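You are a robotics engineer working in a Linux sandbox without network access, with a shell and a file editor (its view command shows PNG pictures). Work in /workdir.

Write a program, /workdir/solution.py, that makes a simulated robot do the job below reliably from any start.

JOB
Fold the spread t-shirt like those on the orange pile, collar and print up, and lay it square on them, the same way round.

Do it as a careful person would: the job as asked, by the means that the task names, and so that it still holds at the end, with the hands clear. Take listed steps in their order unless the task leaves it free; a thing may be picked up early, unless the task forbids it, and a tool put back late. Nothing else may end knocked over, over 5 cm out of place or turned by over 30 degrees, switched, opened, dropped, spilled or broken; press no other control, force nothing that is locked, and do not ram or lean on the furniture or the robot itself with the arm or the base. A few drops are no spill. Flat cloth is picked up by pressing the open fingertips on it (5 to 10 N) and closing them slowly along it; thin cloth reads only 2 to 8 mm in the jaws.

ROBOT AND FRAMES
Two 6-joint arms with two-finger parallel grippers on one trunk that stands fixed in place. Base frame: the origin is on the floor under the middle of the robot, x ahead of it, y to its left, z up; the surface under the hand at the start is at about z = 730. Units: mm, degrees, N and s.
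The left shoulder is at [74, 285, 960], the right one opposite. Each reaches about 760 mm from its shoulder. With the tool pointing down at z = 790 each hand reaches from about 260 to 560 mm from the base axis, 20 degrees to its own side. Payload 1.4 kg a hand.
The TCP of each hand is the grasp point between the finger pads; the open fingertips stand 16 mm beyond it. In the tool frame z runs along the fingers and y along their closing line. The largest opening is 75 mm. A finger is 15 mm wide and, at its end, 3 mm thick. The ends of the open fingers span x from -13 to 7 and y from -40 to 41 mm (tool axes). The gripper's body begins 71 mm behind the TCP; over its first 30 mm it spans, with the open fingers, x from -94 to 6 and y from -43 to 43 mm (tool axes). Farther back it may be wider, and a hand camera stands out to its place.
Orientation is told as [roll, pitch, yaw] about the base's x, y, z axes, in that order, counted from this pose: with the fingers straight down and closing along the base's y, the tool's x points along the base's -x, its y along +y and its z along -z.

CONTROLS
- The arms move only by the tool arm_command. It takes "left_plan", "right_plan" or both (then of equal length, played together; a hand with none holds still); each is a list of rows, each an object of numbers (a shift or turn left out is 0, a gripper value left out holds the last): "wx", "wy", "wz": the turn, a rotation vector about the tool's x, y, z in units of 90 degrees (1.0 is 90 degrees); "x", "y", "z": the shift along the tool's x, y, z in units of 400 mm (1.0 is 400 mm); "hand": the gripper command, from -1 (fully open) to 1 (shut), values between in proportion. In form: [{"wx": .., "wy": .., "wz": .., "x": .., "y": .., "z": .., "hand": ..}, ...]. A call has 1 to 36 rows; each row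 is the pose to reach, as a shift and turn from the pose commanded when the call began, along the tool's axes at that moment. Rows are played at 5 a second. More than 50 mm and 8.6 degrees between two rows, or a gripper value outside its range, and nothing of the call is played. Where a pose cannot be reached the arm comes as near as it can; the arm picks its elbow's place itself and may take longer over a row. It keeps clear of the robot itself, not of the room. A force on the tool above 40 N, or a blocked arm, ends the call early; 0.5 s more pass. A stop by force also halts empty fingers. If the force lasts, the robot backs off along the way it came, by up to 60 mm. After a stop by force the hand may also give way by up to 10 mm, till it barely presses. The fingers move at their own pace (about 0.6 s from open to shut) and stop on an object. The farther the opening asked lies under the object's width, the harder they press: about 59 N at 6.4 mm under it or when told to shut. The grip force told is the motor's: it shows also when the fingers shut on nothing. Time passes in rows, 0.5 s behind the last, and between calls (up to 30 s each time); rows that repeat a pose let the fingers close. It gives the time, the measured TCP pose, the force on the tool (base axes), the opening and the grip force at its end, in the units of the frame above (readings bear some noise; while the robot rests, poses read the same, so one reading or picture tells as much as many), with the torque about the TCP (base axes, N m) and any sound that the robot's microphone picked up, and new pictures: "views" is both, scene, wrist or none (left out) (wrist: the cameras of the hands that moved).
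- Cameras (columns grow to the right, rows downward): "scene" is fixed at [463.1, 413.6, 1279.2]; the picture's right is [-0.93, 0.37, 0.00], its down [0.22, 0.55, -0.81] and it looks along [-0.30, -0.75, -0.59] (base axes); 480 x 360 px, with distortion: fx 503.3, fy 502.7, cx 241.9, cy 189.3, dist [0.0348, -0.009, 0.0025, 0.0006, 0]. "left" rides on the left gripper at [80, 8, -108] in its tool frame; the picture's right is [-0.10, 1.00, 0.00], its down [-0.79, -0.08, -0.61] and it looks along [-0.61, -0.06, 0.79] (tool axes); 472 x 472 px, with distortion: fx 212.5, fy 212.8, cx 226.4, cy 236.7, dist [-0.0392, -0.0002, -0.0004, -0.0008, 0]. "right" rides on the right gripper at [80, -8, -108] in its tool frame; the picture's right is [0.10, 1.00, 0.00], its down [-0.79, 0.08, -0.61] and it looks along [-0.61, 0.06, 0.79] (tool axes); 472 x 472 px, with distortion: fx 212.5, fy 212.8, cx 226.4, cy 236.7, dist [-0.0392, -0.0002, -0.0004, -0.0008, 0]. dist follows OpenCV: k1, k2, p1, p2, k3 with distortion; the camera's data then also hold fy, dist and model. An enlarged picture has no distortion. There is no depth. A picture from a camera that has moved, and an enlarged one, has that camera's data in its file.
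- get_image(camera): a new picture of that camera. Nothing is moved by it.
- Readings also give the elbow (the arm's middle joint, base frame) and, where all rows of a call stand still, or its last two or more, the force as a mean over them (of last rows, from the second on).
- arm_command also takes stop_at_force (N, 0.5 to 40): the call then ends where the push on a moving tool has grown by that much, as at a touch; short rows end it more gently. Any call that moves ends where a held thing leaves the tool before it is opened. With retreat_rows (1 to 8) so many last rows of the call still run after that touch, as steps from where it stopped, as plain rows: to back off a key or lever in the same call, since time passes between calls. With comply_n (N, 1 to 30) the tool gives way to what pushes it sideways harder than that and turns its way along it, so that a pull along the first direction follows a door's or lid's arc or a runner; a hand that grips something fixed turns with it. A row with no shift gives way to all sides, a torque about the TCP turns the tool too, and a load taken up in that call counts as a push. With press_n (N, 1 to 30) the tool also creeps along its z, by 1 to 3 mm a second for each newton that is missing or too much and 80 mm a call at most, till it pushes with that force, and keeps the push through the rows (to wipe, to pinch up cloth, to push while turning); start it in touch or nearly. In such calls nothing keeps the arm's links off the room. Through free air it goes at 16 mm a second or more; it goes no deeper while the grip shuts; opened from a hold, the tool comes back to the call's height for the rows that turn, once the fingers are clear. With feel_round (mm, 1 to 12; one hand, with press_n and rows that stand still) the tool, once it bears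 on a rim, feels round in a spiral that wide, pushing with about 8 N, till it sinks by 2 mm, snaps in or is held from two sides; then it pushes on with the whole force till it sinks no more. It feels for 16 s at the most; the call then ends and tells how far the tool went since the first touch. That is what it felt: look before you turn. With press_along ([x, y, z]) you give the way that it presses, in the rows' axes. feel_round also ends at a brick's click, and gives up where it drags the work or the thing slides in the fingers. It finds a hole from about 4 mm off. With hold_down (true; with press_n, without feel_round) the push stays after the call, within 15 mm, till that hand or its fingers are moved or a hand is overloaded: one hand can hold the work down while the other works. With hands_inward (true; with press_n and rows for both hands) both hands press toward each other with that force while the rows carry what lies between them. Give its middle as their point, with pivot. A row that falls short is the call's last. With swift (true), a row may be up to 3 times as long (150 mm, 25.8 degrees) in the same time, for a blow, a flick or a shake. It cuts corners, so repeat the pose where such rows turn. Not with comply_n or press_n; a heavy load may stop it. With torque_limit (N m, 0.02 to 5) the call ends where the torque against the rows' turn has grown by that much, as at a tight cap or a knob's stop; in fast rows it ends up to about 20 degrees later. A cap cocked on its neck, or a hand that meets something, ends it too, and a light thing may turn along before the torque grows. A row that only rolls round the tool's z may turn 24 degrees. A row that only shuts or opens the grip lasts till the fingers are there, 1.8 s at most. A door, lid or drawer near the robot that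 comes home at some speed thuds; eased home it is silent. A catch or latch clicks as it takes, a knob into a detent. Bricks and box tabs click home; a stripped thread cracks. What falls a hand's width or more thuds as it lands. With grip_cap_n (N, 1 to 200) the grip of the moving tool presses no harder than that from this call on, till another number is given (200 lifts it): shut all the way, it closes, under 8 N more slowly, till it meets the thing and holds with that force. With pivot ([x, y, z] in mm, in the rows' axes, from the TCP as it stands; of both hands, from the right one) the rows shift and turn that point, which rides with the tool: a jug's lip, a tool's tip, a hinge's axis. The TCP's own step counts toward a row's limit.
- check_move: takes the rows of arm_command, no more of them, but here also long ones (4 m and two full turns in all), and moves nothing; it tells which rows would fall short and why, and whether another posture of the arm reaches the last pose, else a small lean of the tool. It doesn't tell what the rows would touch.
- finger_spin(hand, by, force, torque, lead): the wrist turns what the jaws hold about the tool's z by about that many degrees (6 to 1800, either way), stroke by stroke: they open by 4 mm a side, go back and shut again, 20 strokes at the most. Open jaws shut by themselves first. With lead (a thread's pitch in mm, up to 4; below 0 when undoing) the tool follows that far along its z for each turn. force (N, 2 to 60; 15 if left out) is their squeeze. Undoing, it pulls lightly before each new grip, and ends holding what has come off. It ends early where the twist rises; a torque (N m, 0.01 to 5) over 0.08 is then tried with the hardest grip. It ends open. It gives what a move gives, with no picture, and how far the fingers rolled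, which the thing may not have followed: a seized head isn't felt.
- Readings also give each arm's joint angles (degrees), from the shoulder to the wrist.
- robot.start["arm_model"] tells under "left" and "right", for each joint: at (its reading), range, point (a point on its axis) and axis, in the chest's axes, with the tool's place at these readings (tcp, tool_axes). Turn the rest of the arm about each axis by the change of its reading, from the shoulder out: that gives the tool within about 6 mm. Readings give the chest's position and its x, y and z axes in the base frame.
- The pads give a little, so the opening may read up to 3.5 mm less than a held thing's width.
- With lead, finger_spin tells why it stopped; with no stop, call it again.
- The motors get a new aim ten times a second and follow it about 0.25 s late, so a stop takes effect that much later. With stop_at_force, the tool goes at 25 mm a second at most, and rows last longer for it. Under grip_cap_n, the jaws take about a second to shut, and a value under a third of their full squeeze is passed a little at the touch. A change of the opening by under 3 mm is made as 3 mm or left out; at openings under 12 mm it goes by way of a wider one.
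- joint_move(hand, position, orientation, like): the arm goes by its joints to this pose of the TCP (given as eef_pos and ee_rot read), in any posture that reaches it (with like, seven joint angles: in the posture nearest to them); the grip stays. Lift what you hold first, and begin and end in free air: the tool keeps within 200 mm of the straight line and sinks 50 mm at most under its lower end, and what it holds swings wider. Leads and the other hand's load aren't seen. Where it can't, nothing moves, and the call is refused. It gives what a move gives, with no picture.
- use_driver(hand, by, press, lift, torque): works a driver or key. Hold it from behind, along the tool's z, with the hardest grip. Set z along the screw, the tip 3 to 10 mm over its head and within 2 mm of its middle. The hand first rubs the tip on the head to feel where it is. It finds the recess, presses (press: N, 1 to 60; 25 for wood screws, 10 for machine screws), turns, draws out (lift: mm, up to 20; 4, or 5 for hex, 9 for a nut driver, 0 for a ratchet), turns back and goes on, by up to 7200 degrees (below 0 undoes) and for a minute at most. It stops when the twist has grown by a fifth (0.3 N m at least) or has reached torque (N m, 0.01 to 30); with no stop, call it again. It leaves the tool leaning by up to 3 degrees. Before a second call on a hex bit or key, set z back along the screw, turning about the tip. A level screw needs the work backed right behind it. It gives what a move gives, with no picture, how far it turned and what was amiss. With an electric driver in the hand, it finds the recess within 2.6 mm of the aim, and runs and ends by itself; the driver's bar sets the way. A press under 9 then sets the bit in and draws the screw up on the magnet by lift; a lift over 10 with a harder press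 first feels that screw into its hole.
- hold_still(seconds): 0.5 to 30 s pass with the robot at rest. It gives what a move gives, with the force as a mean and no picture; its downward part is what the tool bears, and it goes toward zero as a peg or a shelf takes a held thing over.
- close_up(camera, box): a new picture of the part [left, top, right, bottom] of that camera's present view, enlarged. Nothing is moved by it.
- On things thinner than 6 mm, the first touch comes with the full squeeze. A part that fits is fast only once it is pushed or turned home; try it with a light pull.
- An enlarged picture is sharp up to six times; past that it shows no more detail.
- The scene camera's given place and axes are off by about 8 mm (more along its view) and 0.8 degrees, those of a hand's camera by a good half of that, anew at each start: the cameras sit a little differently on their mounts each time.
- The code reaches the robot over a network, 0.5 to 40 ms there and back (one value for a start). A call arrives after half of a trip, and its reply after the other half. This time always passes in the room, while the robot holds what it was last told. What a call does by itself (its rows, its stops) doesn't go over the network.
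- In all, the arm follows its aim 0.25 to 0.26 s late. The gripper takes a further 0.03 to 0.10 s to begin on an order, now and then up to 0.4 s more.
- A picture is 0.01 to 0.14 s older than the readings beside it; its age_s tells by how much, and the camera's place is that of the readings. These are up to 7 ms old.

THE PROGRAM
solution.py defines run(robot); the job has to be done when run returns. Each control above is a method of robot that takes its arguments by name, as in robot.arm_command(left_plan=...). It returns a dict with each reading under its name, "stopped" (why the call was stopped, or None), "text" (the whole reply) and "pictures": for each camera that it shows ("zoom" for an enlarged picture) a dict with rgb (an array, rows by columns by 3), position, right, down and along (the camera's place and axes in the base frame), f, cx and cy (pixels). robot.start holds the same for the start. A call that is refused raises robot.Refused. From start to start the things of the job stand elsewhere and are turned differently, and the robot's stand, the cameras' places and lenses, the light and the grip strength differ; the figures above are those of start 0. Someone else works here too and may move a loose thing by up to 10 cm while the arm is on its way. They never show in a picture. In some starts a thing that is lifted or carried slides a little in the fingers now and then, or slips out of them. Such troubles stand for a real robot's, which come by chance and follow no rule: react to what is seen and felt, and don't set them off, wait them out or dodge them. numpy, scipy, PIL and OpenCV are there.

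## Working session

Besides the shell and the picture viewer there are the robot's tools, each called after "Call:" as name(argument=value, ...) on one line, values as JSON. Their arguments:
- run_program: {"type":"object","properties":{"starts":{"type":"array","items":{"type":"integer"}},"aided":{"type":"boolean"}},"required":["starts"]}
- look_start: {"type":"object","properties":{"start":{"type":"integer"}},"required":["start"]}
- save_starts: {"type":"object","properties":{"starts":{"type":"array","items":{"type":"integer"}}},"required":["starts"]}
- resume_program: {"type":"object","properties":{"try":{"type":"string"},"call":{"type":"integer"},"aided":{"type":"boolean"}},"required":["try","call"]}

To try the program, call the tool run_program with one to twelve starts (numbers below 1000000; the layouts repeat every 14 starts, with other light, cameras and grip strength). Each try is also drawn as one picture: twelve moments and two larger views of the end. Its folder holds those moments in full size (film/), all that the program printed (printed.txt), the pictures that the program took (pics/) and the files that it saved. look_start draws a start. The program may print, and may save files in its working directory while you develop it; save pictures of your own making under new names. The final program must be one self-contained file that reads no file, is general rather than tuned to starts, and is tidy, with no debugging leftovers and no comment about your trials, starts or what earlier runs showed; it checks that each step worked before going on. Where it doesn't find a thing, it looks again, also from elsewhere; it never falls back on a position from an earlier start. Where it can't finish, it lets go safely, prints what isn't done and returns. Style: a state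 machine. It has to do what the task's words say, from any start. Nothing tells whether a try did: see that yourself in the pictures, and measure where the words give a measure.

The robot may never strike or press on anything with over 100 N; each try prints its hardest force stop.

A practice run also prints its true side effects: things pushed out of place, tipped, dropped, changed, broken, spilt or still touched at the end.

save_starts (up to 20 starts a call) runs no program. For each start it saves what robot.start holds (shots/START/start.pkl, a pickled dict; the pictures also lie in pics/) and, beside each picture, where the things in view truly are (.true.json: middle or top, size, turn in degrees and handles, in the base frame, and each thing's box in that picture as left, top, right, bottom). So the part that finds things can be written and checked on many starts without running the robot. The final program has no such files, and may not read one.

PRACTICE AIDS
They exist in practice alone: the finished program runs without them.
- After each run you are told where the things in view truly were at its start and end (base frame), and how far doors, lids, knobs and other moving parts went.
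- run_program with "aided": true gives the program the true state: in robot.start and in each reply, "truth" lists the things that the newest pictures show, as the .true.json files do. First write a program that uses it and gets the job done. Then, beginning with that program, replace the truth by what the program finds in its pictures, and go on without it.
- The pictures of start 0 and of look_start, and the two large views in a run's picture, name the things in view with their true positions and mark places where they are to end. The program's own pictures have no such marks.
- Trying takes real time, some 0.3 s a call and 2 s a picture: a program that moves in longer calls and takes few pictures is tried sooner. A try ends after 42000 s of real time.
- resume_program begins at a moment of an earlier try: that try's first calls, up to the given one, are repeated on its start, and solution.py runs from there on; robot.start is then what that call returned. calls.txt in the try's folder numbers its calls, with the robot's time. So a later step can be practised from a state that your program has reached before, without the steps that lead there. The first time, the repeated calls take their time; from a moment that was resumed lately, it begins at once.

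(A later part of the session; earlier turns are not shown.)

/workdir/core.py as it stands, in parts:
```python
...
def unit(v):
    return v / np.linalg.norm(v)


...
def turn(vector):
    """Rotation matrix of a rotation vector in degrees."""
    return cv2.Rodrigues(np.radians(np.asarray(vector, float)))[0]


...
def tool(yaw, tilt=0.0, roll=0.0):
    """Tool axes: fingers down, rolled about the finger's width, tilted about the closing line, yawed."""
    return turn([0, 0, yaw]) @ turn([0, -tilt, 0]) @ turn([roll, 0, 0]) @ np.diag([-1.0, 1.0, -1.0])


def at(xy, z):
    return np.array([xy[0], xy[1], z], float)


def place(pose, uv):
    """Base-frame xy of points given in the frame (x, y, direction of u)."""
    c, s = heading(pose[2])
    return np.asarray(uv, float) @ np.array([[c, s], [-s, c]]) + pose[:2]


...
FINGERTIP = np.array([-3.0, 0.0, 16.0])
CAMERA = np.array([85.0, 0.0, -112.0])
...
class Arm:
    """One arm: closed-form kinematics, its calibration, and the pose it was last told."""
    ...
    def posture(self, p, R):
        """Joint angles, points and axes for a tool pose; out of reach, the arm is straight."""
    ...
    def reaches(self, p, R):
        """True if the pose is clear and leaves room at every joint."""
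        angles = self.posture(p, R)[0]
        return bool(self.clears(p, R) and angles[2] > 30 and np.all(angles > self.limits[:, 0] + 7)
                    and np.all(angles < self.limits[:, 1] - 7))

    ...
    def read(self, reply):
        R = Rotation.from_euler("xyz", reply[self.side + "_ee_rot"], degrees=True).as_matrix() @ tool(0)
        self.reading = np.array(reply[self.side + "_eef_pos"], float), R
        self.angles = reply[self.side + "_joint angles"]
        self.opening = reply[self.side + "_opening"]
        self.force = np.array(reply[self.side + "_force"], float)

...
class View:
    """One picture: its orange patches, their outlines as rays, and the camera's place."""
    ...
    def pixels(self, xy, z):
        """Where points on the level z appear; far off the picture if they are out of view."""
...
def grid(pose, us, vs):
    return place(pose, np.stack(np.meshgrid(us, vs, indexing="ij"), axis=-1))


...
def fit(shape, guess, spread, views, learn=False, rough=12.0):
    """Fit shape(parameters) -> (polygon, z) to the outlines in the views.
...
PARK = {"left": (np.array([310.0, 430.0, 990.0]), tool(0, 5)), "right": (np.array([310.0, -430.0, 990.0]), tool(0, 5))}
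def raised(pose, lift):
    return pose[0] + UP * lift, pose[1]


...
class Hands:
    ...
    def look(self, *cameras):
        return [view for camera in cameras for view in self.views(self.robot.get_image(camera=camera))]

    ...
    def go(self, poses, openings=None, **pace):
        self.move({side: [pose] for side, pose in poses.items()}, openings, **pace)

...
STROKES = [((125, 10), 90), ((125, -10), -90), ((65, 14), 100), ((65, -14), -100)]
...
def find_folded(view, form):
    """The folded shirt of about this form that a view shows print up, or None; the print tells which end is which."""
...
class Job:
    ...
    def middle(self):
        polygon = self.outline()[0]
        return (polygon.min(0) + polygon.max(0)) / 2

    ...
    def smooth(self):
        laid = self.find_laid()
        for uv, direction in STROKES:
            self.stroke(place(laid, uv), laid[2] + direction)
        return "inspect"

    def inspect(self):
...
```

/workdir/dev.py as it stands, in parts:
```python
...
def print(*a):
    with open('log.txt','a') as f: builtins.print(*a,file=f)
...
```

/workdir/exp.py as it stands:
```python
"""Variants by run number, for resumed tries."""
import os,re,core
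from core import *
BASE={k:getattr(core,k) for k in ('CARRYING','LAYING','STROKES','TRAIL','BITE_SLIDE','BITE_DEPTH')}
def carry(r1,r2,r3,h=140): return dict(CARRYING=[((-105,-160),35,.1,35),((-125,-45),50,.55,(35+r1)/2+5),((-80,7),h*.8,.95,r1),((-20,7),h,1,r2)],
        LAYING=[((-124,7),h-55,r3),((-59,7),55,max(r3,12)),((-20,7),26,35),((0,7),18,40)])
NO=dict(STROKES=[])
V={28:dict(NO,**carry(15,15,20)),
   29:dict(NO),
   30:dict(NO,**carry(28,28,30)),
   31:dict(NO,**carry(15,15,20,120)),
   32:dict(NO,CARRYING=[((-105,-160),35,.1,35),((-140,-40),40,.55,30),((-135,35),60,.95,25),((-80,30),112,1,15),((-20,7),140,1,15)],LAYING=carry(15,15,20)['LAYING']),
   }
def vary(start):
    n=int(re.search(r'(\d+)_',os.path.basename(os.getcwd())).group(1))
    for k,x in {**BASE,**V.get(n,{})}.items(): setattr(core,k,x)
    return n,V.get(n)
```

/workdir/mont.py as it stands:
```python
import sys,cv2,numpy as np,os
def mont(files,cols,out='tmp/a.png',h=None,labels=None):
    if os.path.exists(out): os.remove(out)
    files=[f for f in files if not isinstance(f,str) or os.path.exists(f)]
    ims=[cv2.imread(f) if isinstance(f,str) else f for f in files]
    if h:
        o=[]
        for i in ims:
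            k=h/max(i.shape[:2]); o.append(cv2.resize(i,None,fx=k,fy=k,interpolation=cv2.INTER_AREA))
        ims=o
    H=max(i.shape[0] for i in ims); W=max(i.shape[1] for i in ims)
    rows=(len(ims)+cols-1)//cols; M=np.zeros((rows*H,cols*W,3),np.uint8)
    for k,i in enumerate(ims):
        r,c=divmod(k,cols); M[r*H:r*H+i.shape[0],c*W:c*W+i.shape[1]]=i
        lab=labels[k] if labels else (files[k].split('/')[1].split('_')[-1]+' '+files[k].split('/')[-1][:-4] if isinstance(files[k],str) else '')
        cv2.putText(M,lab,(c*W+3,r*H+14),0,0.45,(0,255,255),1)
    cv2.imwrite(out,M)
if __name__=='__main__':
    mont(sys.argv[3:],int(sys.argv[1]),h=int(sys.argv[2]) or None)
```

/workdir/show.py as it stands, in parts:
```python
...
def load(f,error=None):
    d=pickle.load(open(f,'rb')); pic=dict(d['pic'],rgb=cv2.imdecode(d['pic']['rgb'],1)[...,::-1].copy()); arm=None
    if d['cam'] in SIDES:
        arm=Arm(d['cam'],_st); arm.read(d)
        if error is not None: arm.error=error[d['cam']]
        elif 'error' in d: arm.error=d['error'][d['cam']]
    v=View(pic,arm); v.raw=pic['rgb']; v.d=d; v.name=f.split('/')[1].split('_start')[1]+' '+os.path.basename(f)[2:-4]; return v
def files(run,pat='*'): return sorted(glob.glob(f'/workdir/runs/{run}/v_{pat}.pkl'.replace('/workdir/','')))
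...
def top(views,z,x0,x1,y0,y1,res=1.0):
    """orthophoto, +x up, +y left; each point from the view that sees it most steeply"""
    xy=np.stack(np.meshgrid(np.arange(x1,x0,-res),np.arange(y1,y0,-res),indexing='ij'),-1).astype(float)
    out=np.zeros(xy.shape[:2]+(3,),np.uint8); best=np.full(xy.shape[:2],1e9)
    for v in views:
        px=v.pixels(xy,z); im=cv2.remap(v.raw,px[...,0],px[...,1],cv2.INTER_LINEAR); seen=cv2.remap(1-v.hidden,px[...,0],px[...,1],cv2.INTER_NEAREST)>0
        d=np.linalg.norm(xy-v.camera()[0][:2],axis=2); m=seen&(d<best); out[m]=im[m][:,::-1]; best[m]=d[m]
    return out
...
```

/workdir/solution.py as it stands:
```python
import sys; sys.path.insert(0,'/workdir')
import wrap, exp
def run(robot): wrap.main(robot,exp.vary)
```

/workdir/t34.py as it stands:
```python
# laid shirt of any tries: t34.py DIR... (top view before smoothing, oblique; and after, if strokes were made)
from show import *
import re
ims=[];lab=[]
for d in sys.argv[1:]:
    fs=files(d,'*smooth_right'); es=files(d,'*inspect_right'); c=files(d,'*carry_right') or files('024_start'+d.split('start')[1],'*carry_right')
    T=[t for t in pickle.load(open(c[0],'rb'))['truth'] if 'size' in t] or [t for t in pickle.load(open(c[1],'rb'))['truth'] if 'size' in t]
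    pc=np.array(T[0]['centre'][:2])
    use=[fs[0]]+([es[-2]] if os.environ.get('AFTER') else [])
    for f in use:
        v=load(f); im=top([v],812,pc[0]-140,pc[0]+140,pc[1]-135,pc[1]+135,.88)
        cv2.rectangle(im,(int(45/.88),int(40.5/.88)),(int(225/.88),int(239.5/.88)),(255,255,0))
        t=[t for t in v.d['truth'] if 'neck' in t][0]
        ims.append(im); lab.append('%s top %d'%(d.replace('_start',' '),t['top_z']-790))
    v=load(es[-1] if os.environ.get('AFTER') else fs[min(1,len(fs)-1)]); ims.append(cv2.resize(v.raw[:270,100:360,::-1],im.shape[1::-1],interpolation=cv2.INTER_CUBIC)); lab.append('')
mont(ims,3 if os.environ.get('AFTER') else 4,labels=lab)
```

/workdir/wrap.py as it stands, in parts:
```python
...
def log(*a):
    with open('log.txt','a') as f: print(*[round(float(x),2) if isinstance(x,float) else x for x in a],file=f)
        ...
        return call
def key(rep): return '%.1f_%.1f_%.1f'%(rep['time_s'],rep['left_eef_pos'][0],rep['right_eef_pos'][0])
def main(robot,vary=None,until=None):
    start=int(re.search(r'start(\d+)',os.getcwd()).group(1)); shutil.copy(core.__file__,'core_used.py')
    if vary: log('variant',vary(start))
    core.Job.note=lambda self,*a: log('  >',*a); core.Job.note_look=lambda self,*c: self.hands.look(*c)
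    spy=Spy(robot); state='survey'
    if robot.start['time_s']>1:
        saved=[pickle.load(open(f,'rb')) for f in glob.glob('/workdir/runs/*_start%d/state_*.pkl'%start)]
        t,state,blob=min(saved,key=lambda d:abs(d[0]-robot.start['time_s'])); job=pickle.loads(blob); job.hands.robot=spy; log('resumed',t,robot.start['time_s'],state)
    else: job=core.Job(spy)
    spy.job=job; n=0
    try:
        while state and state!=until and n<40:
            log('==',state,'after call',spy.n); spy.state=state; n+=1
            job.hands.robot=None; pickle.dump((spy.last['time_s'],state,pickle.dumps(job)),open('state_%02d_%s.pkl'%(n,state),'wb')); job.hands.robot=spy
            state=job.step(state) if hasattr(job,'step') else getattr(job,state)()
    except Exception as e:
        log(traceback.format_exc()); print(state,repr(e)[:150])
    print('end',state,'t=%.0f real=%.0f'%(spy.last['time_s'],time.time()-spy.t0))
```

Call:
resume_program(try="024_start89", call=114, aided=true)

```text
start 89: the program ran to its end; ended at 175 s after 40 calls; force stops 0; side effects: none; picture: runs/030_start89/film.png
truly, at the start (base frame, mm): orange t-shirt middle [509.0, 102.0, 732.0], its own corners (two of the hem, then the upper outer ends) [[728.0, -28.0, 732.0], [699.0, 271.0, 732.0], [386.0, 321.0, 733.0], [431.0, -137.0, 733.0]], the middle of its top edge [330.0, 84.0, 732.0], 100% lying open; folded orange t-shirt middle [412.0, -371.0, 781.0], turned -90.0 degrees; folded orange t-shirt middle [419.0, -373.0, 760.0], turned -89.0 degrees; folded orange t-shirt middle [413.0, -368.0, 740.0], turned -91.0 degrees
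truly, at the end (base frame, mm): orange t-shirt middle [401.0, -374.0, 804.0], its own corners (two of the hem, then the upper outer ends) [[495.0, -347.0, 800.0], [490.0, -411.0, 798.0], [451.0, -356.0, 797.0], [389.0, -354.0, 796.0]], the middle of its top edge [489.0, -384.0, 798.0], 29% lying open; folded orange t-shirt middle [412.0, -371.0, 781.0], turned -90.0 degrees; folded orange t-shirt middle [419.0, -373.0, 760.0], turned -89.0 degrees; folded orange t-shirt middle [413.0, -368.0, 740.0], turned -91.0 degrees
Done: the shirt lies on the pile, its size off by 16 mm and its edges by up to 13 mm
end None t=175 real=445
```

Call:
resume_program(try="024_start89", call=114, aided=true)

```text
start 89: the program ran to its end; ended at 176 s after 40 calls; force stops 0; side effects: none; picture: runs/031_start89/film.png
truly, at the start (base frame, mm): orange t-shirt middle [509.0, 102.0, 732.0], its own corners (two of the hem, then the upper outer ends) [[728.0, -28.0, 732.0], [699.0, 271.0, 732.0], [386.0, 321.0, 733.0], [431.0, -137.0, 733.0]], the middle of its top edge [330.0, 84.0, 732.0], 100% lying open; folded orange t-shirt middle [412.0, -371.0, 781.0], turned -90.0 degrees; folded orange t-shirt middle [419.0, -373.0, 760.0], turned -89.0 degrees; folded orange t-shirt middle [413.0, -368.0, 740.0], turned -91.0 degrees
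truly, at the end (base frame, mm): orange t-shirt middle [400.0, -372.0, 804.0], its own corners (two of the hem, then the upper outer ends) [[495.0, -344.0, 800.0], [490.0, -407.0, 798.0], [449.0, -352.0, 797.0], [387.0, -352.0, 796.0]], the middle of its top edge [488.0, -384.0, 798.0], 28% lying open; folded orange t-shirt middle [412.0, -371.0, 781.0], turned -90.0 degrees; folded orange t-shirt middle [419.0, -373.0, 760.0], turned -89.0 degrees; folded orange t-shirt middle [413.0, -368.0, 740.0], turned -91.0 degrees
Done: the shirt lies on the pile, its size off by 15 mm and its edges by up to 12 mm
end None t=176 real=365
```

Call:
resume_program(try="024_start89", call=114, aided=true)

```text
start 89: the program ran to its end; ended at 176 s after 40 calls; force stops 0; side effects: none; picture: runs/032_start89/film.png
truly, at the start (base frame, mm): orange t-shirt middle [509.0, 102.0, 732.0], its own corners (two of the hem, then the upper outer ends) [[728.0, -28.0, 732.0], [699.0, 271.0, 732.0], [386.0, 321.0, 733.0], [431.0, -137.0, 733.0]], the middle of its top edge [330.0, 84.0, 732.0], 100% lying open; folded orange t-shirt middle [412.0, -371.0, 781.0], turned -90.0 degrees; folded orange t-shirt middle [419.0, -373.0, 760.0], turned -89.0 degrees; folded orange t-shirt middle [413.0, -368.0, 740.0], turned -91.0 degrees
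truly, at the end (base frame, mm): orange t-shirt middle [398.0, -374.0, 804.0], its own corners (two of the hem, then the upper outer ends) [[491.0, -343.0, 800.0], [488.0, -407.0, 798.0], [447.0, -353.0, 796.0], [385.0, -355.0, 796.0]], the middle of its top edge [487.0, -381.0, 798.0], 28% lying open; folded orange t-shirt middle [412.0, -371.0, 781.0], turned -90.0 degrees; folded orange t-shirt middle [419.0, -373.0, 760.0], turned -89.0 degrees; folded orange t-shirt middle [413.0, -368.0, 740.0], turned -91.0 degrees
Done: the shirt lies on the pile, its size off by 15 mm and its edges by up to 11 mm
end None t=176 real=394
```

```bash
cd /workdir; python t34.py 024_start89 028_start89 029_start89 030_start89 031_start89 032_start89
```

```text
(no output)
```

View /workdir/tmp/a.png

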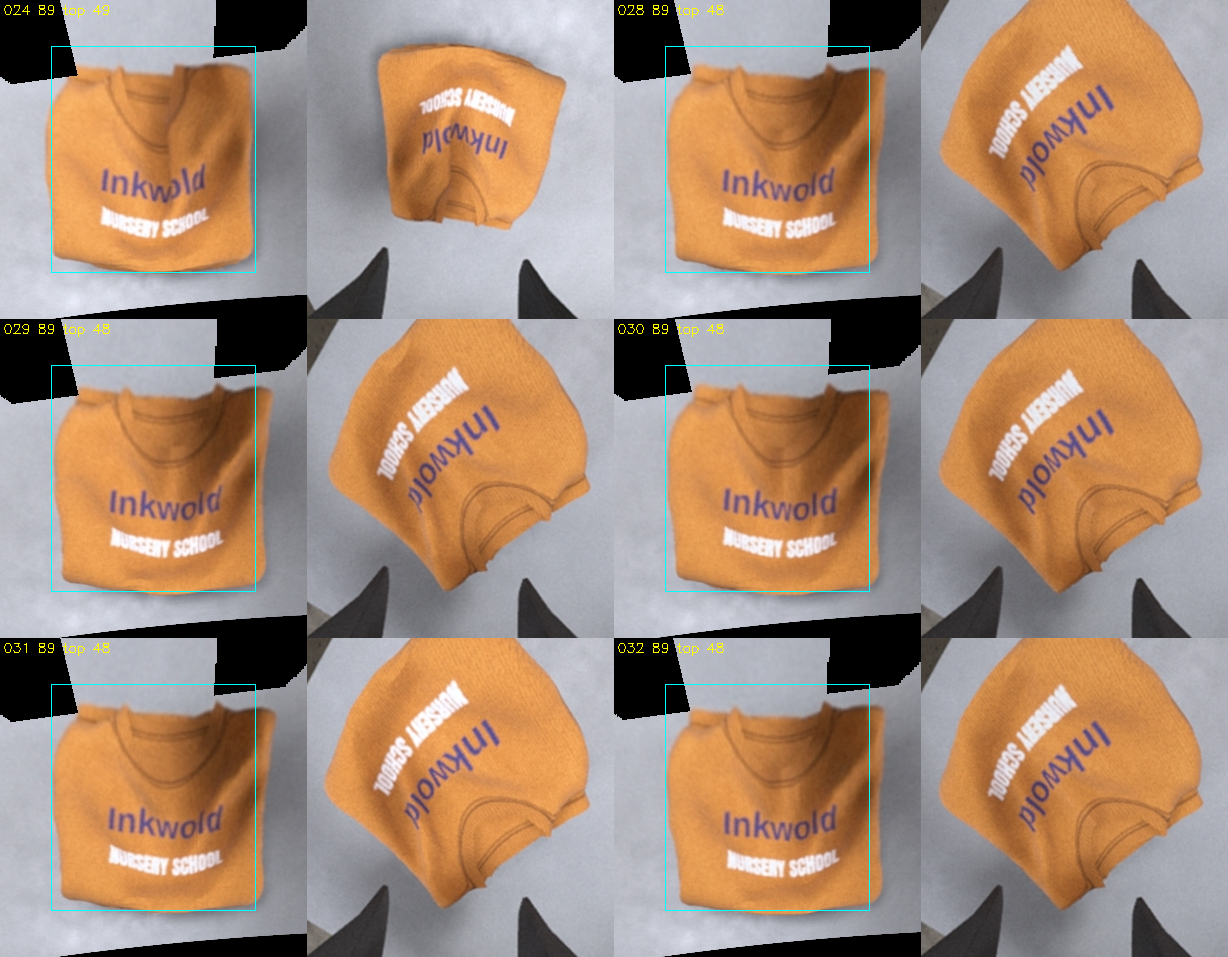

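```bash
cd /workdir; cat > t35.py <<'E'
# strip, bundle and laid shirt side by side: t35.py RUN starts
from show import *
run=sys.argv[1]; ims=[];lab=[]
for s in sys.argv[2:]:
    d=f'{run}_start{s}'; h=files(d,'*_halve_*'); c=files(d,'*carry_right'); f=files(d,'*smooth_right')
    im=top([load(x) for x in h[:2]],738,340,600,-180,290,1.1); ims.append(im); lab.append(s)
    v=load(c[2]); t=[t for t in v.d['truth'] if 'neck' in t][0]; m=t['centre']
    im2=top([v],750,m[0]-130,m[0]+130,m[1]-130,m[1]+130,1.1)
    v=load(f[0]); t=[t for t in v.d['truth'] if 'neck' in t][0]; m=t['centre']
    im3=np.rot90(top([v],812,m[0]-130,m[0]+130,m[1]-130,m[1]+130,1.1))
    v=load(c[3]); im4=cv2.resize(v.raw[:260,100:360,::-1],im2.shape[:2],interpolation=cv2.INTER_AREA)
    ims[-1]=np.hstack([im,im2,im4,im3])
mont(ims,1,labels=lab)
E
python t35.py 024 89 30 97 88 92
```

```text
(no output)
```

View /workdir/tmp/a.png

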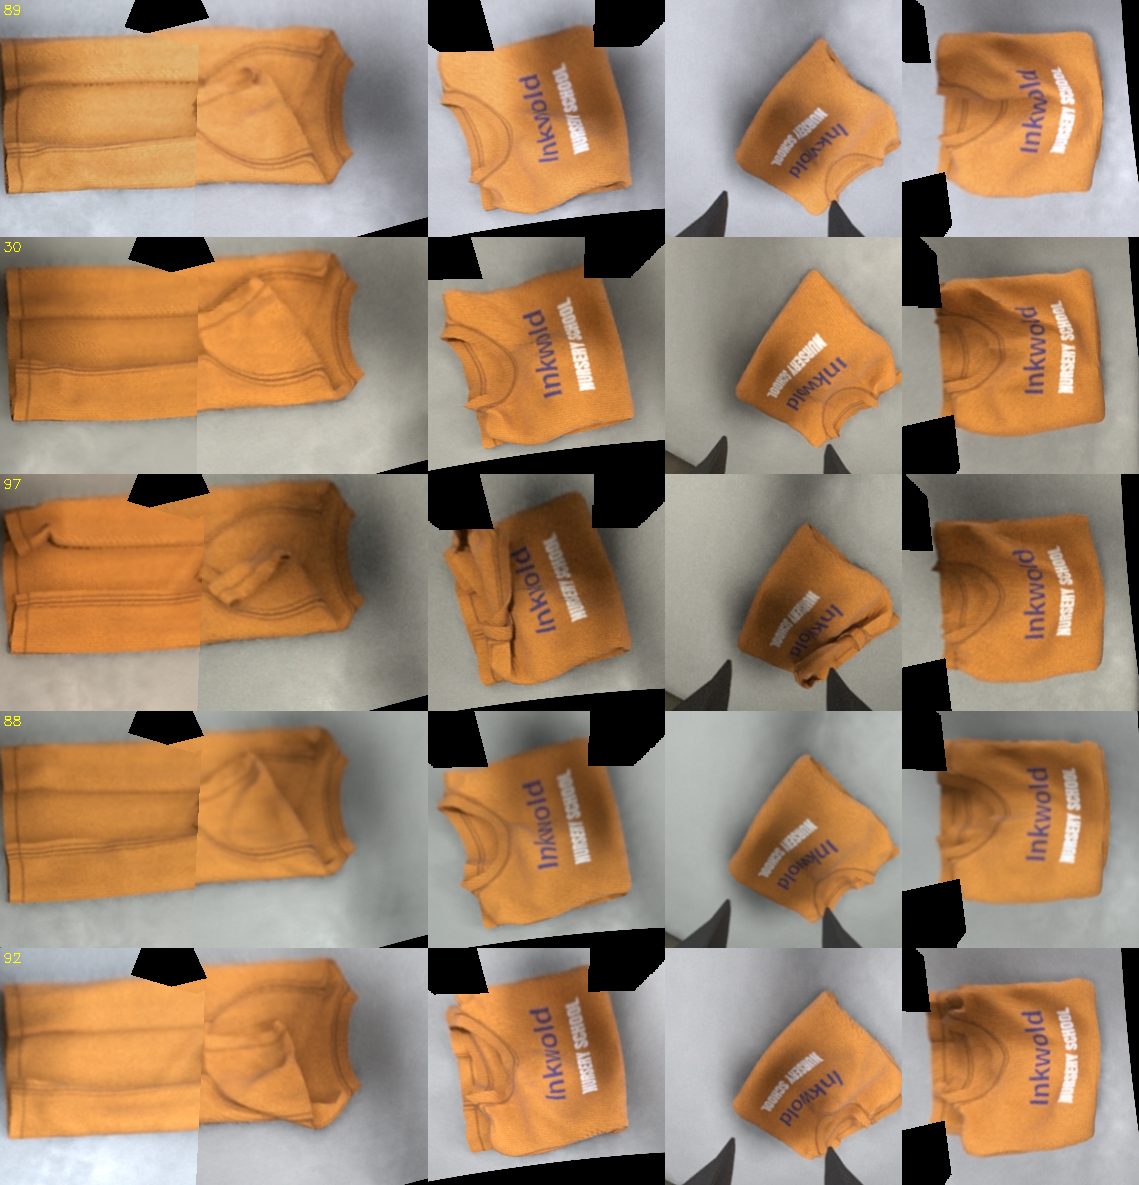

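```bash
cd /workdir && sed -n '/== smooth/,/== inspect/p' runs/024_start87/log.txt | cut -c1-120; grep -A1 '> pile' runs/024_start87/log.txt | tail -3; grep "^14[0-9] \|^15[0-9] " runs/029_start89/calls.txt | head -20; head -3 runs/029_start89/calls.txt; grep '== smooth' runs/029_start89/log.txt
```

```text
== smooth after call 159
  #160 t185.5 r3951 r tip[399,-322,993] err[1,2,-3] told[-1,-3,0] F[-5,0,-2] op 75.0/0 
  #162 t186.8 r3956 r tip[345,-335,849] err[-10,-2,-2] told[7,2,-6] F[0,-1,0] op 15.5/0 
  #163 t187.7 r3959 r tip[350,-333,820] err[-5,0,-1] told[1,0,-7] F[0,-1,1] op 15.5/0 
  #164 t188.5 r3985 r tip[351,-333,807] err[-4,0,-1] told[0,0,-7] F[0,-1,2] op 15.5/0 
  #165 t189.5 r4075 r tip[352,-333,795] err[-3,1,-1] told[-6,0,-11] F[1,1,5] op 15.5/0 
  #166 t191.2 r4204 r tip[351,-360,799] err[-4,3,-2] told[-5,-2,-10] F[0,0,7] op 75.0/0 
  #167 t192.3 r4255 r tip[361,-364,853] err[6,-1,-2] told[-3,0,10] F[1,0,-1] op 75.0/0 
  #168 t193.4 r4266 r tip[357,-322,855] err[1,-5,4] told[0,5,-1] F[-2,1,0] op 14.6/0 
  #169 t194.4 r4268 r tip[351,-317,820] err[-4,0,-1] told[0,0,-7] F[1,1,1] op 14.6/0 
  #170 t195.1 r4280 r tip[354,-317,805] err[-2,0,-3] told[-2,1,-6] F[0,1,1] op 14.6/0 
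  #171 t196.0 r4318 r tip[354,-317,795] err[-1,0,-1] told[-8,1,-11] F[1,1,5] op 14.6/1 
  #172 t197.7 r4401 r tip[353,-294,797] err[-2,-6,-3] told[-7,7,-8] F[2,-3,7] op 75.0/0 
      T mid [ 397 -316  801] top 833 neck [ 477 -323  797] hem [ 509 -248  497 -358] slv [ 434 -284  370 -294]
  #173 t198.8 r4445 r tip[360,-287,854] err[4,1,-2] told[-2,3,10] F[0,-1,0] op 75.0/0 
  #174 t200.1 r4449 r tip[397,-339,850] err[-3,2,-1] told[3,-3,-2] F[-5,-1,0] op 14.9/0 
  #175 t201.0 r4451 r tip[395,-341,821] err[-5,0,0] told[2,-1,-9] F[0,0,1] op 14.9/0 
  #176 t201.7 r4456 r tip[398,-341,808] err[-3,0,0] told[-1,-1,-9] F[-1,0,2] op 14.9/0 
  #177 t202.6 r4481 r tip[396,-341,793] err[-4,1,-3] told[-6,0,-12] F[1,0,4] op 14.9/0 
  #178 t203.3 r4511 r tip[396,-341,793] err[-4,0,-3] told[-8,1,-14] F[0,0,5] op 14.9/0 
  #179 t204.1 r4541 r tip[395,-341,792] err[-5,1,-4] told[-9,1,-16] F[-1,0,7] op 14.9/0 
  #180 t205.8 r4610 r tip[397,-368,796] err[-6,3,-4] told[-8,-1,-16] F[-1,1,7] op 74.4/0 
  #181 t206.9 r4652 r tip[409,-372,853] err[5,-1,-2] told[-3,-2,11] F[0,1,-1] op 74.7/0 
  #182 t208.1 r4663 r tip[399,-312,851] err[-2,-3,0] told[0,7,3] F[3,0,0] op 14.9/0 
  #183 t209.0 r4666 r tip[395,-309,820] err[-5,1,-1] told[2,4,-8] F[1,-1,1] op 14.9/0 
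  #184 t209.8 r4682 r tip[397,-309,807] err[-3,0,-1] told[0,4,-9] F[1,-1,1] op 14.9/0 
  #185 t210.7 r4714 r tip[397,-309,793] err[-4,1,-3] told[-6,2,-12] F[1,0,4] op 14.9/0 
  #186 t211.4 r4739 r tip[397,-309,793] err[-4,1,-3] told[-8,2,-14] F[0,0,5] op 14.9/0 
  #187 t213.1 r4856 r tip[398,-283,796] err[-5,-3,-4] told[-7,6,-13] F[0,-2,6] op 74.7/0 
      T mid [ 397 -316  801] top 833 neck [ 475 -324  797] hem [ 509 -247  496 -358] slv [ 433 -287  370 -294]
  #188 t214.2 r4890 r tip[409,-279,855] err[6,0,-1] told[-3,4,10] F[-1,-1,0] op 74.7/0 
  #189 t215.6 r4893 r tip[443,-339,851] err[-3,7,0] told[1,-11,-3] F[-6,0,-1] op 15.5/0 
  #190 t216.5 r4895 r tip[440,-344,820] err[-5,1,-1] told[2,-6,-9] F[1,0,0] op 15.5/0 
  #191 t217.2 r4896 r tip[443,-345,808] err[-2,1,0] told[-1,-5,-11] F[0,0,1] op 15.5/0 
  #192 t218.3 r4910 r tip[442,-345,792] err[-3,1,-4] told[-7,-3,-14] F[0,1,3] op 15.2/0 
  #193 t219.0 r4924 r tip[442,-345,791] err[-3,1,-5] told[-10,-2,-18] F[0,2,4] op 15.2/0 
  #194 t220.7 r4974 r tip[444,-366,793] err[-6,8,-7] told[-7,-9,-16] F[-4,2,6] op 75.0/0 
      T mid [ 400 -322  803] top 843 neck [ 472 -326  797] hem [ 509 -247  496 -360] slv [ 434 -286  370 -294]
  #195 t221.9 r5004 r tip[456,-376,854] err[5,-1,-1] told[-4,-4,12] F[0,1,-1] op 75.0/0 
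      T mid [ 400 -321  802] top 836 neck [ 476 -340  797] hem [ 509 -247  497 -360] slv [ 436 -287  370 -294]
  #196 t223.4 r5016 r tip[440,-311,846] err[-5,-5,-5] told[6,9,8] F[5,-1,-1] op 15.5/0 
  #197 t224.3 r5019 r tip[444,-305,826] err[-1,1,5] told[0,5,-12] F[0,-1,2] op 15.5/0 
  #198 t225.0 r5031 r tip[445,-305,809] err[-1,0,1] told[-2,4,-11] F[0,0,2] op 15.5/0 
  #199 t226.2 r5053 r tip[444,-305,792] err[-2,1,-4] told[-8,3,-14] F[-1,-1,3] op 15.5/0 
  #200 t226.9 r5068 r tip[444,-306,791] err[-2,0,-5] told[-12,3,-18] F[0,0,6] op 15.5/0 
  #201 t228.6 r5109 r tip[447,-280,794] err[-4,-3,-6] told[-10,6,-17] F[1,-2,7] op 74.4/0 
      T mid [ 400 -320  802] top 833 neck [ 476 -340  797] hem [ 509 -246  497 -360] slv [ 436 -290  370 -294]
  #202 t229.7 r5132 r tip[454,-276,853] err[3,1,-3] told[-1,4,13] F[1,0,0] op 74.4/0 
== inspect after call 202
--
  > pile [ 500.5 -326.  -180.3  190.   161.5  786.1] 1.0
  #133 t155.7 r3221 r tip[459,-5,893] err[-5,2,2] told[2,0,-8] F[-7,-5,-1] op 75.0/0 
140 156.8 s get_image
141 160.1 s arm_command
142 160.1 s get_image
143 160.2 s get_image
144 161.3 s arm_command
145 163.4 s arm_command
146 166.9 s arm_command
147 167.0 s get_image
148 169.3 s arm_command
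149 169.3 s get_image
150 171.8 s arm_command
151 171.8 s get_image
152 174.2 s arm_command
153 174.2 s get_image
154 176.4 s arm_command
155 176.5 s get_image
1 1.4 s arm_command
2 1.4 s get_image
3 1.5 s get_image
== smooth after call 31
```

```bash
cd /workdir && python - <<'E'
s=open('exp.py').read()
a=s.index('V={28'); b=s.index('def vary')
s=s[:a]+'''def both(*st): return [x for (u,v),d in st for x in (((u,v),d),((u,-v),-d))]
V={33:dict(STROKES=both(((125,10),90),((100,15),115))),
   34:dict(STROKES=both(((110,10),90))+[((55,52),90)]),
   35:dict(STROKES=both(((110,10),90))+[((105,55),170),((105,-55),-170)]),
   36:dict(),
   }
'''+s[b:]
open('exp.py','w').write(s)
E
python - <<'E'
import pickle,glob
for f in sorted(glob.glob('/workdir/runs/*_start89/state_*smooth.pkl')): print(f,pickle.load(open(f,'rb'))[0])
E
sed -i "s#glob.glob('/workdir/runs/\*_start%d/state_\*.pkl'%start)#glob.glob('/workdir/runs/%s_start%d/state_*.pkl'%(SOURCE,start))#; s#^def key(rep)#SOURCE='*'\ndef key(rep)#" wrap.py; grep -n SOURCE wrap.py
sed -i "s#^def run(robot)#wrap.SOURCE='029'\ndef run(robot)#" solution.py; cat solution.py
```

```text
/workdir/runs/024_start89/state_08_smooth.pkl 163.0
/workdir/runs/028_start89/state_02_smooth.pkl 162.2
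/workdir/runs/029_start89/state_02_smooth.pkl 163.4
/workdir/runs/030_start89/state_02_smooth.pkl 161.8
/workdir/runs/031_start89/state_02_smooth.pkl 162.6
/workdir/runs/032_start89/state_02_smooth.pkl 162.5
43:SOURCE='*'
51:        saved=[pickle.load(open(f,'rb')) for f in glob.glob('/workdir/runs/%s_start%d/state_*.pkl'%(SOURCE,start))]
import sys; sys.path.insert(0,'/workdir')
import wrap, exp
wrap.SOURCE='029'
def run(robot): wrap.main(robot,exp.vary)
```

Call:
resume_program(try="029_start89", call=145, aided=true)

```text
start 89: the program ran to its end; ended at 207 s after 37 calls; force stops 0; side effects: none; picture: runs/033_start89/film.png
truly, at the start (base frame, mm): orange t-shirt middle [509.0, 102.0, 732.0], its own corners (two of the hem, then the upper outer ends) [[728.0, -28.0, 732.0], [699.0, 271.0, 732.0], [386.0, 321.0, 733.0], [431.0, -137.0, 733.0]], the middle of its top edge [330.0, 84.0, 732.0], 100% lying open; folded orange t-shirt middle [412.0, -371.0, 781.0], turned -90.0 degrees; folded orange t-shirt middle [419.0, -373.0, 760.0], turned -89.0 degrees; folded orange t-shirt middle [413.0, -368.0, 740.0], turned -91.0 degrees
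truly, at the end (base frame, mm): orange t-shirt middle [395.0, -370.0, 802.0], its own corners (two of the hem, then the upper outer ends) [[491.0, -344.0, 801.0], [487.0, -405.0, 798.0], [441.0, -348.0, 798.0], [383.0, -347.0, 796.0]], the middle of its top edge [479.0, -379.0, 797.0], 29% lying open; folded orange t-shirt middle [412.0, -371.0, 781.0], turned -90.0 degrees; folded orange t-shirt middle [419.0, -373.0, 760.0], turned -89.0 degrees; folded orange t-shirt middle [413.0, -368.0, 740.0], turned -91.0 degrees
Done: the shirt lies on the pile, its size off by 18 mm and its edges by up to 15 mm
end None t=207 real=498
```

Call:
resume_program(try="029_start89", call=145, aided=true)

```text
start 89: the program ran to its end; ended at 198 s after 29 calls; force stops 0; side effects: none; picture: runs/034_start89/film.png
truly, at the start (base frame, mm): orange t-shirt middle [509.0, 102.0, 732.0], its own corners (two of the hem, then the upper outer ends) [[728.0, -28.0, 732.0], [699.0, 271.0, 732.0], [386.0, 321.0, 733.0], [431.0, -137.0, 733.0]], the middle of its top edge [330.0, 84.0, 732.0], 100% lying open; folded orange t-shirt middle [412.0, -371.0, 781.0], turned -90.0 degrees; folded orange t-shirt middle [419.0, -373.0, 760.0], turned -89.0 degrees; folded orange t-shirt middle [413.0, -368.0, 740.0], turned -91.0 degrees
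truly, at the end (base frame, mm): orange t-shirt middle [398.0, -371.0, 803.0], its own corners (two of the hem, then the upper outer ends) [[493.0, -343.0, 800.0], [490.0, -407.0, 798.0], [446.0, -350.0, 798.0], [383.0, -353.0, 802.0]], the middle of its top edge [485.0, -379.0, 803.0], 28% lying open; folded orange t-shirt middle [412.0, -371.0, 781.0], turned -90.0 degrees; folded orange t-shirt middle [419.0, -373.0, 760.0], turned -89.0 degrees; folded orange t-shirt middle [413.0, -368.0, 740.0], turned -91.0 degrees
Done: the shirt lies on the pile, its size off by 17 mm and its edges by up to 14 mm
end None t=198 real=472
```

Call:
resume_program(try="029_start89", call=145, aided=true)

```text
start 89: the program ran to its end; ended at 212 s after 35 calls; force stops 0; side effects: none; picture: runs/035_start89/film.png
truly, at the start (base frame, mm): orange t-shirt middle [509.0, 102.0, 732.0], its own corners (two of the hem, then the upper outer ends) [[728.0, -28.0, 732.0], [699.0, 271.0, 732.0], [386.0, 321.0, 733.0], [431.0, -137.0, 733.0]], the middle of its top edge [330.0, 84.0, 732.0], 100% lying open; folded orange t-shirt middle [412.0, -371.0, 781.0], turned -90.0 degrees; folded orange t-shirt middle [419.0, -373.0, 760.0], turned -89.0 degrees; folded orange t-shirt middle [413.0, -368.0, 740.0], turned -91.0 degrees
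truly, at the end (base frame, mm): orange t-shirt middle [394.0, -372.0, 802.0], its own corners (two of the hem, then the upper outer ends) [[489.0, -341.0, 801.0], [487.0, -405.0, 798.0], [442.0, -349.0, 798.0], [377.0, -357.0, 801.0]], the middle of its top edge [480.0, -377.0, 797.0], 29% lying open; folded orange t-shirt middle [409.0, -371.0, 781.0], turned -88.0 degrees; folded orange t-shirt middle [415.0, -371.0, 760.0], turned -87.0 degrees; folded orange t-shirt middle [409.0, -368.0, 740.0], turned -90.0 degrees
Done: the shirt lies on the pile, its size off by 19 mm and its edges by up to 15 mm
end None t=212 real=687
```

Call:
resume_program(try="029_start89", call=145, aided=true)

```text
start 89: the program ran to its end; ended at 206 s after 37 calls; force stops 0; side effects: none; picture: runs/036_start89/film.png
truly, at the start (base frame, mm): orange t-shirt middle [509.0, 102.0, 732.0], its own corners (two of the hem, then the upper outer ends) [[728.0, -28.0, 732.0], [699.0, 271.0, 732.0], [386.0, 321.0, 733.0], [431.0, -137.0, 733.0]], the middle of its top edge [330.0, 84.0, 732.0], 100% lying open; folded orange t-shirt middle [412.0, -371.0, 781.0], turned -90.0 degrees; folded orange t-shirt middle [419.0, -373.0, 760.0], turned -89.0 degrees; folded orange t-shirt middle [413.0, -368.0, 740.0], turned -91.0 degrees
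truly, at the end (base frame, mm): orange t-shirt middle [397.0, -370.0, 802.0], its own corners (two of the hem, then the upper outer ends) [[492.0, -343.0, 801.0], [490.0, -407.0, 798.0], [445.0, -350.0, 798.0], [385.0, -350.0, 796.0]], the middle of its top edge [481.0, -378.0, 797.0], 29% lying open; folded orange t-shirt middle [412.0, -371.0, 781.0], turned -90.0 degrees; folded orange t-shirt middle [419.0, -373.0, 760.0], turned -89.0 degrees; folded orange t-shirt middle [413.0, -368.0, 740.0], turned -91.0 degrees
Done: the shirt lies on the pile, its size off by 19 mm and its edges by up to 14 mm
end None t=206 real=556
```

```bash
cd /workdir; cat > t36.py <<'E'
# end state of any tries: top view and oblique
from show import *
ims=[];lab=[]
for d in sys.argv[1:]:
    es=files(d,'*inspect_right'); v=load(es[-2]); t=[t for t in v.d['truth'] if 'neck' in t][0]
    st=sorted(glob.glob(f'runs/{d}/state_*inspect.pkl'))[0]; pc=pickle.loads(pickle.load(open(st,'rb'))[2]).pile_middle+(4,3)
    im=top([v],812,pc[0]-140,pc[0]+140,pc[1]-135,pc[1]+135,.88)
    cv2.rectangle(im,(int(45/.88),int(40.5/.88)),(int(225/.88),int(239.5/.88)),(255,255,0))
    ims.append(im); lab.append('%s top %d'%(d.replace('_start',' '),t['top_z']-790))
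    v=load(es[-1]); ims.append(cv2.resize(v.raw[:270,100:360,::-1],im.shape[1::-1],interpolation=cv2.INTER_CUBIC)); lab.append('')
mont(ims,4,labels=lab)
E
python t36.py 029_start89 033_start89 034_start89 035_start89 036_start89
```

```text
(no output)
```

View /workdir/tmp/a.png

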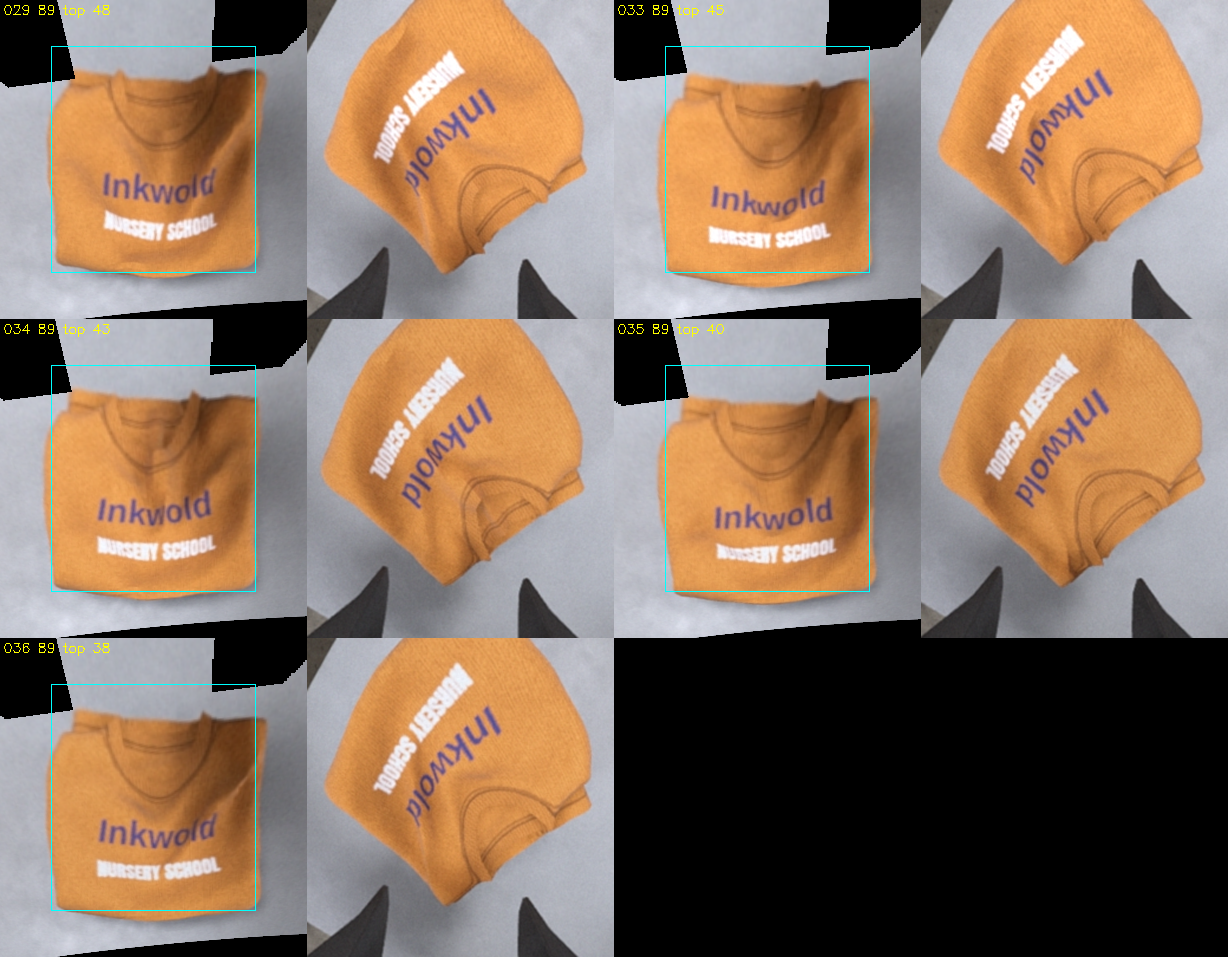

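```bash
cd /workdir; cat > t37.py <<'E'
# bundle orthophotos of a clean run, fold at the bottom, next to the laid shirt
import sys,glob,json,cv2,numpy as np
from core import *
from mont import mont
run=sys.argv[1]; ims=[];lab=[]
def pic(f):
    d=json.load(open(f[:-3]+'json')); d['rgb']=cv2.imread(f)[...,::-1].copy(); v=View(d); v.raw=d['rgb']; return v
def ortho(v,g,z,res=.75):
    xy=grid(g,np.arange(-25,215,res),np.arange(-120,120,res)); px=v.pixels(xy,z)
    im=cv2.remap(v.raw,px[...,0],px[...,1],cv2.INTER_CUBIC)[...,::-1].astype(float)
    return np.clip((im-im.mean((0,1)))*1.6+im.mean((0,1)),0,255).astype(np.uint8)
for s in sys.argv[2:]:
    fs=sorted(glob.glob(f'runs/{run}_start{s}/pics/*_right.png'))
    for f,z in ((fs[-7],748),(fs[-4],812)):
        p=pic(f); p.hidden[298:]=1; p.cloth[298:]=0
        g=find_folded(p,[185,178,z]); g=fit(folded_shape,g,[20,20,10,10,10,1],[p])[0]
        ims.append(ortho(p,g,z)); lab.append(s)
mont(ims,4,labels=lab)
E
python t37.py 025 101 103 107 108 100 111
```

```text
(no output)
```

View /workdir/tmp/a.png

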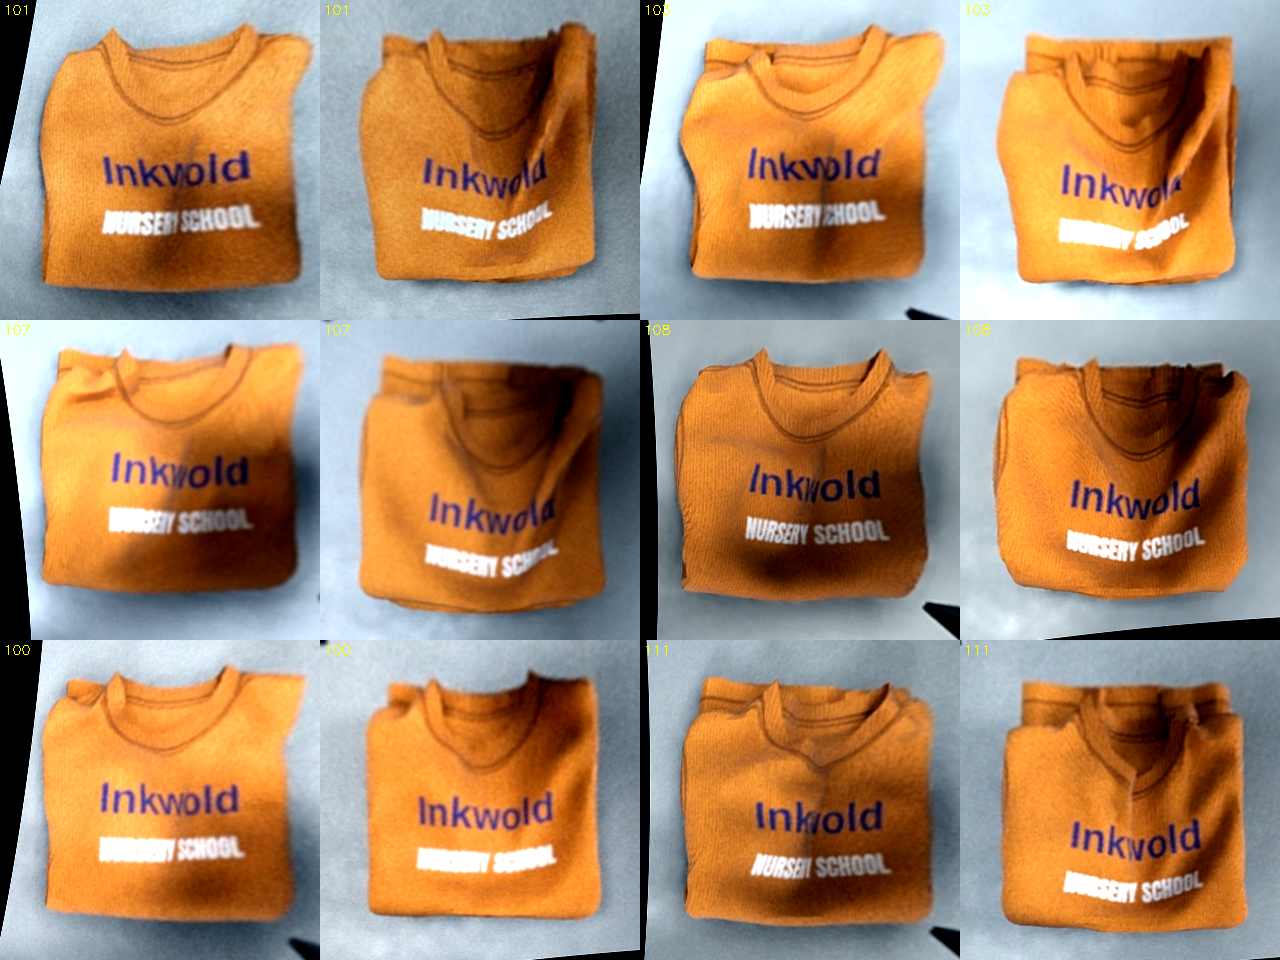

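```bash
cd /workdir; cat >> exp.py <<'E'

import cv2,wrap as W
def zoom(job,cam,point,half,name):
    v=job.hands.look(cam)[0]; c=v.pixels(np.array([point[:2]],float),point[2])[0]; r=half*v.lens[0,0]/np.linalg.norm(np.array(point)-v.origin)
    h,w=v.hidden.shape
    box=[int(max(c[0]-r,0)),int(max(c[1]-r*.75,0)),int(min(c[0]+r,w)),int(min(c[1]+r*.75,h))]
    try: rep=job.hands.robot.r.close_up(camera=cam,box=box); cv2.imwrite(name+'.png',rep['pictures']['zoom']['rgb'][...,::-1])
    except Exception as e: W.log('zoom',e)
def lowview(job,side,point,yaw,tilt,dist,name):
    arm=job.arms[side]; R=tool(yaw)@turn([0,-tilt,0]); p=np.array(point)-R@(unit(np.array([-0.35,0,1.0]))*dist+CAMERA)
    if not arm.reaches(p,R) or (p+R@FINGERTIP)[2]<800: W.log('no view',name,p); return
    job.hands.go({side:raised((p,R),60)}); job.hands.go({side:(p,R)},rest=1); zoom(job,side,point,125,name)
    job.hands.go({side:raised((p,R),60)})
def views(job,tag):
    m=at(job.middle(),745) if job.shape is folded_shape else at(place(job.shirt,(70,0)),740)
    zoom(job,'scene',m,130,tag+'_scene')
    if job.shape is folded_shape:
        lowview(job,'left',m,-90,35,330,tag+'_collar'); job.hands.go({'left':PARK['left']})
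    else:
        lowview(job,'right',m,90,35,330,tag+'_collar'); job.hands.go({'right':PARK['right']})
def look_only(job):
    views(job,'bundle'); return None
V[37]=dict()
HOOK={37:dict(carry=look_only)}
ORIG={k:getattr(Job,k) for k in dir(Job) if not k.startswith('__')}
_vary=vary
def vary(start):
    n,v=_vary(start)
    for k,f in {**ORIG,**HOOK.get(n,{})}.items(): setattr(Job,k,f)
    return n,v
E
sed -i "s/SOURCE='029'/SOURCE='024'/" solution.py
python - <<'E'
import exp
from core import *
import pickle
st=pickle.load(open('shots/0/start.pkl','rb'))
for side,yaw,m in (('left',-90,(465,20,745)),('right',90,(465,-80,740))):
  a=Arm(side,st)
  for tilt in (25,35,45):
    R=tool(yaw)@turn([0,-tilt,0]); p=np.array(m)-R@(unit(np.array([-0.35,0,1.0]))*330+CAMERA); print(side,tilt,p.round(),(p+R@CAMERA).round(),a.reaches(p,R),a.posture(p,R)[0].round())
E
grep '^==' runs/024_start89/log.txt
```

```text
left 25 [465. 126. 916.] [465. 250. 981.] True [-20.  34.  61.  76.  23.  69.]
left 35 [465. 154. 895.] [465. 288. 938.] True [-12.  31.  72.  69.  34.  75.]
left 45 [465. 178. 869.] [465. 317. 888.] True [-5. 33. 78. 64. 45. 83.]
right 25 [ 465. -186.  911.] [ 465. -310.  976.] True [ 12.  31.  66.  77. -24. -77.]
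right 35 [ 465. -214.  890.] [ 465. -348.  933.] True [  4.  31.  72.  74. -35. -85.]
right 45 [ 465. -238.  864.] [ 465. -377.  883.] True [ -3.  36.  75.  73. -45. -95.]
== survey after call 0
== shift after call 14
== shift after call 25
== flip after call 30
== side after call 53
== halve after call 78
== carry after call 114
== smooth after call 146
== inspect after call 189
```

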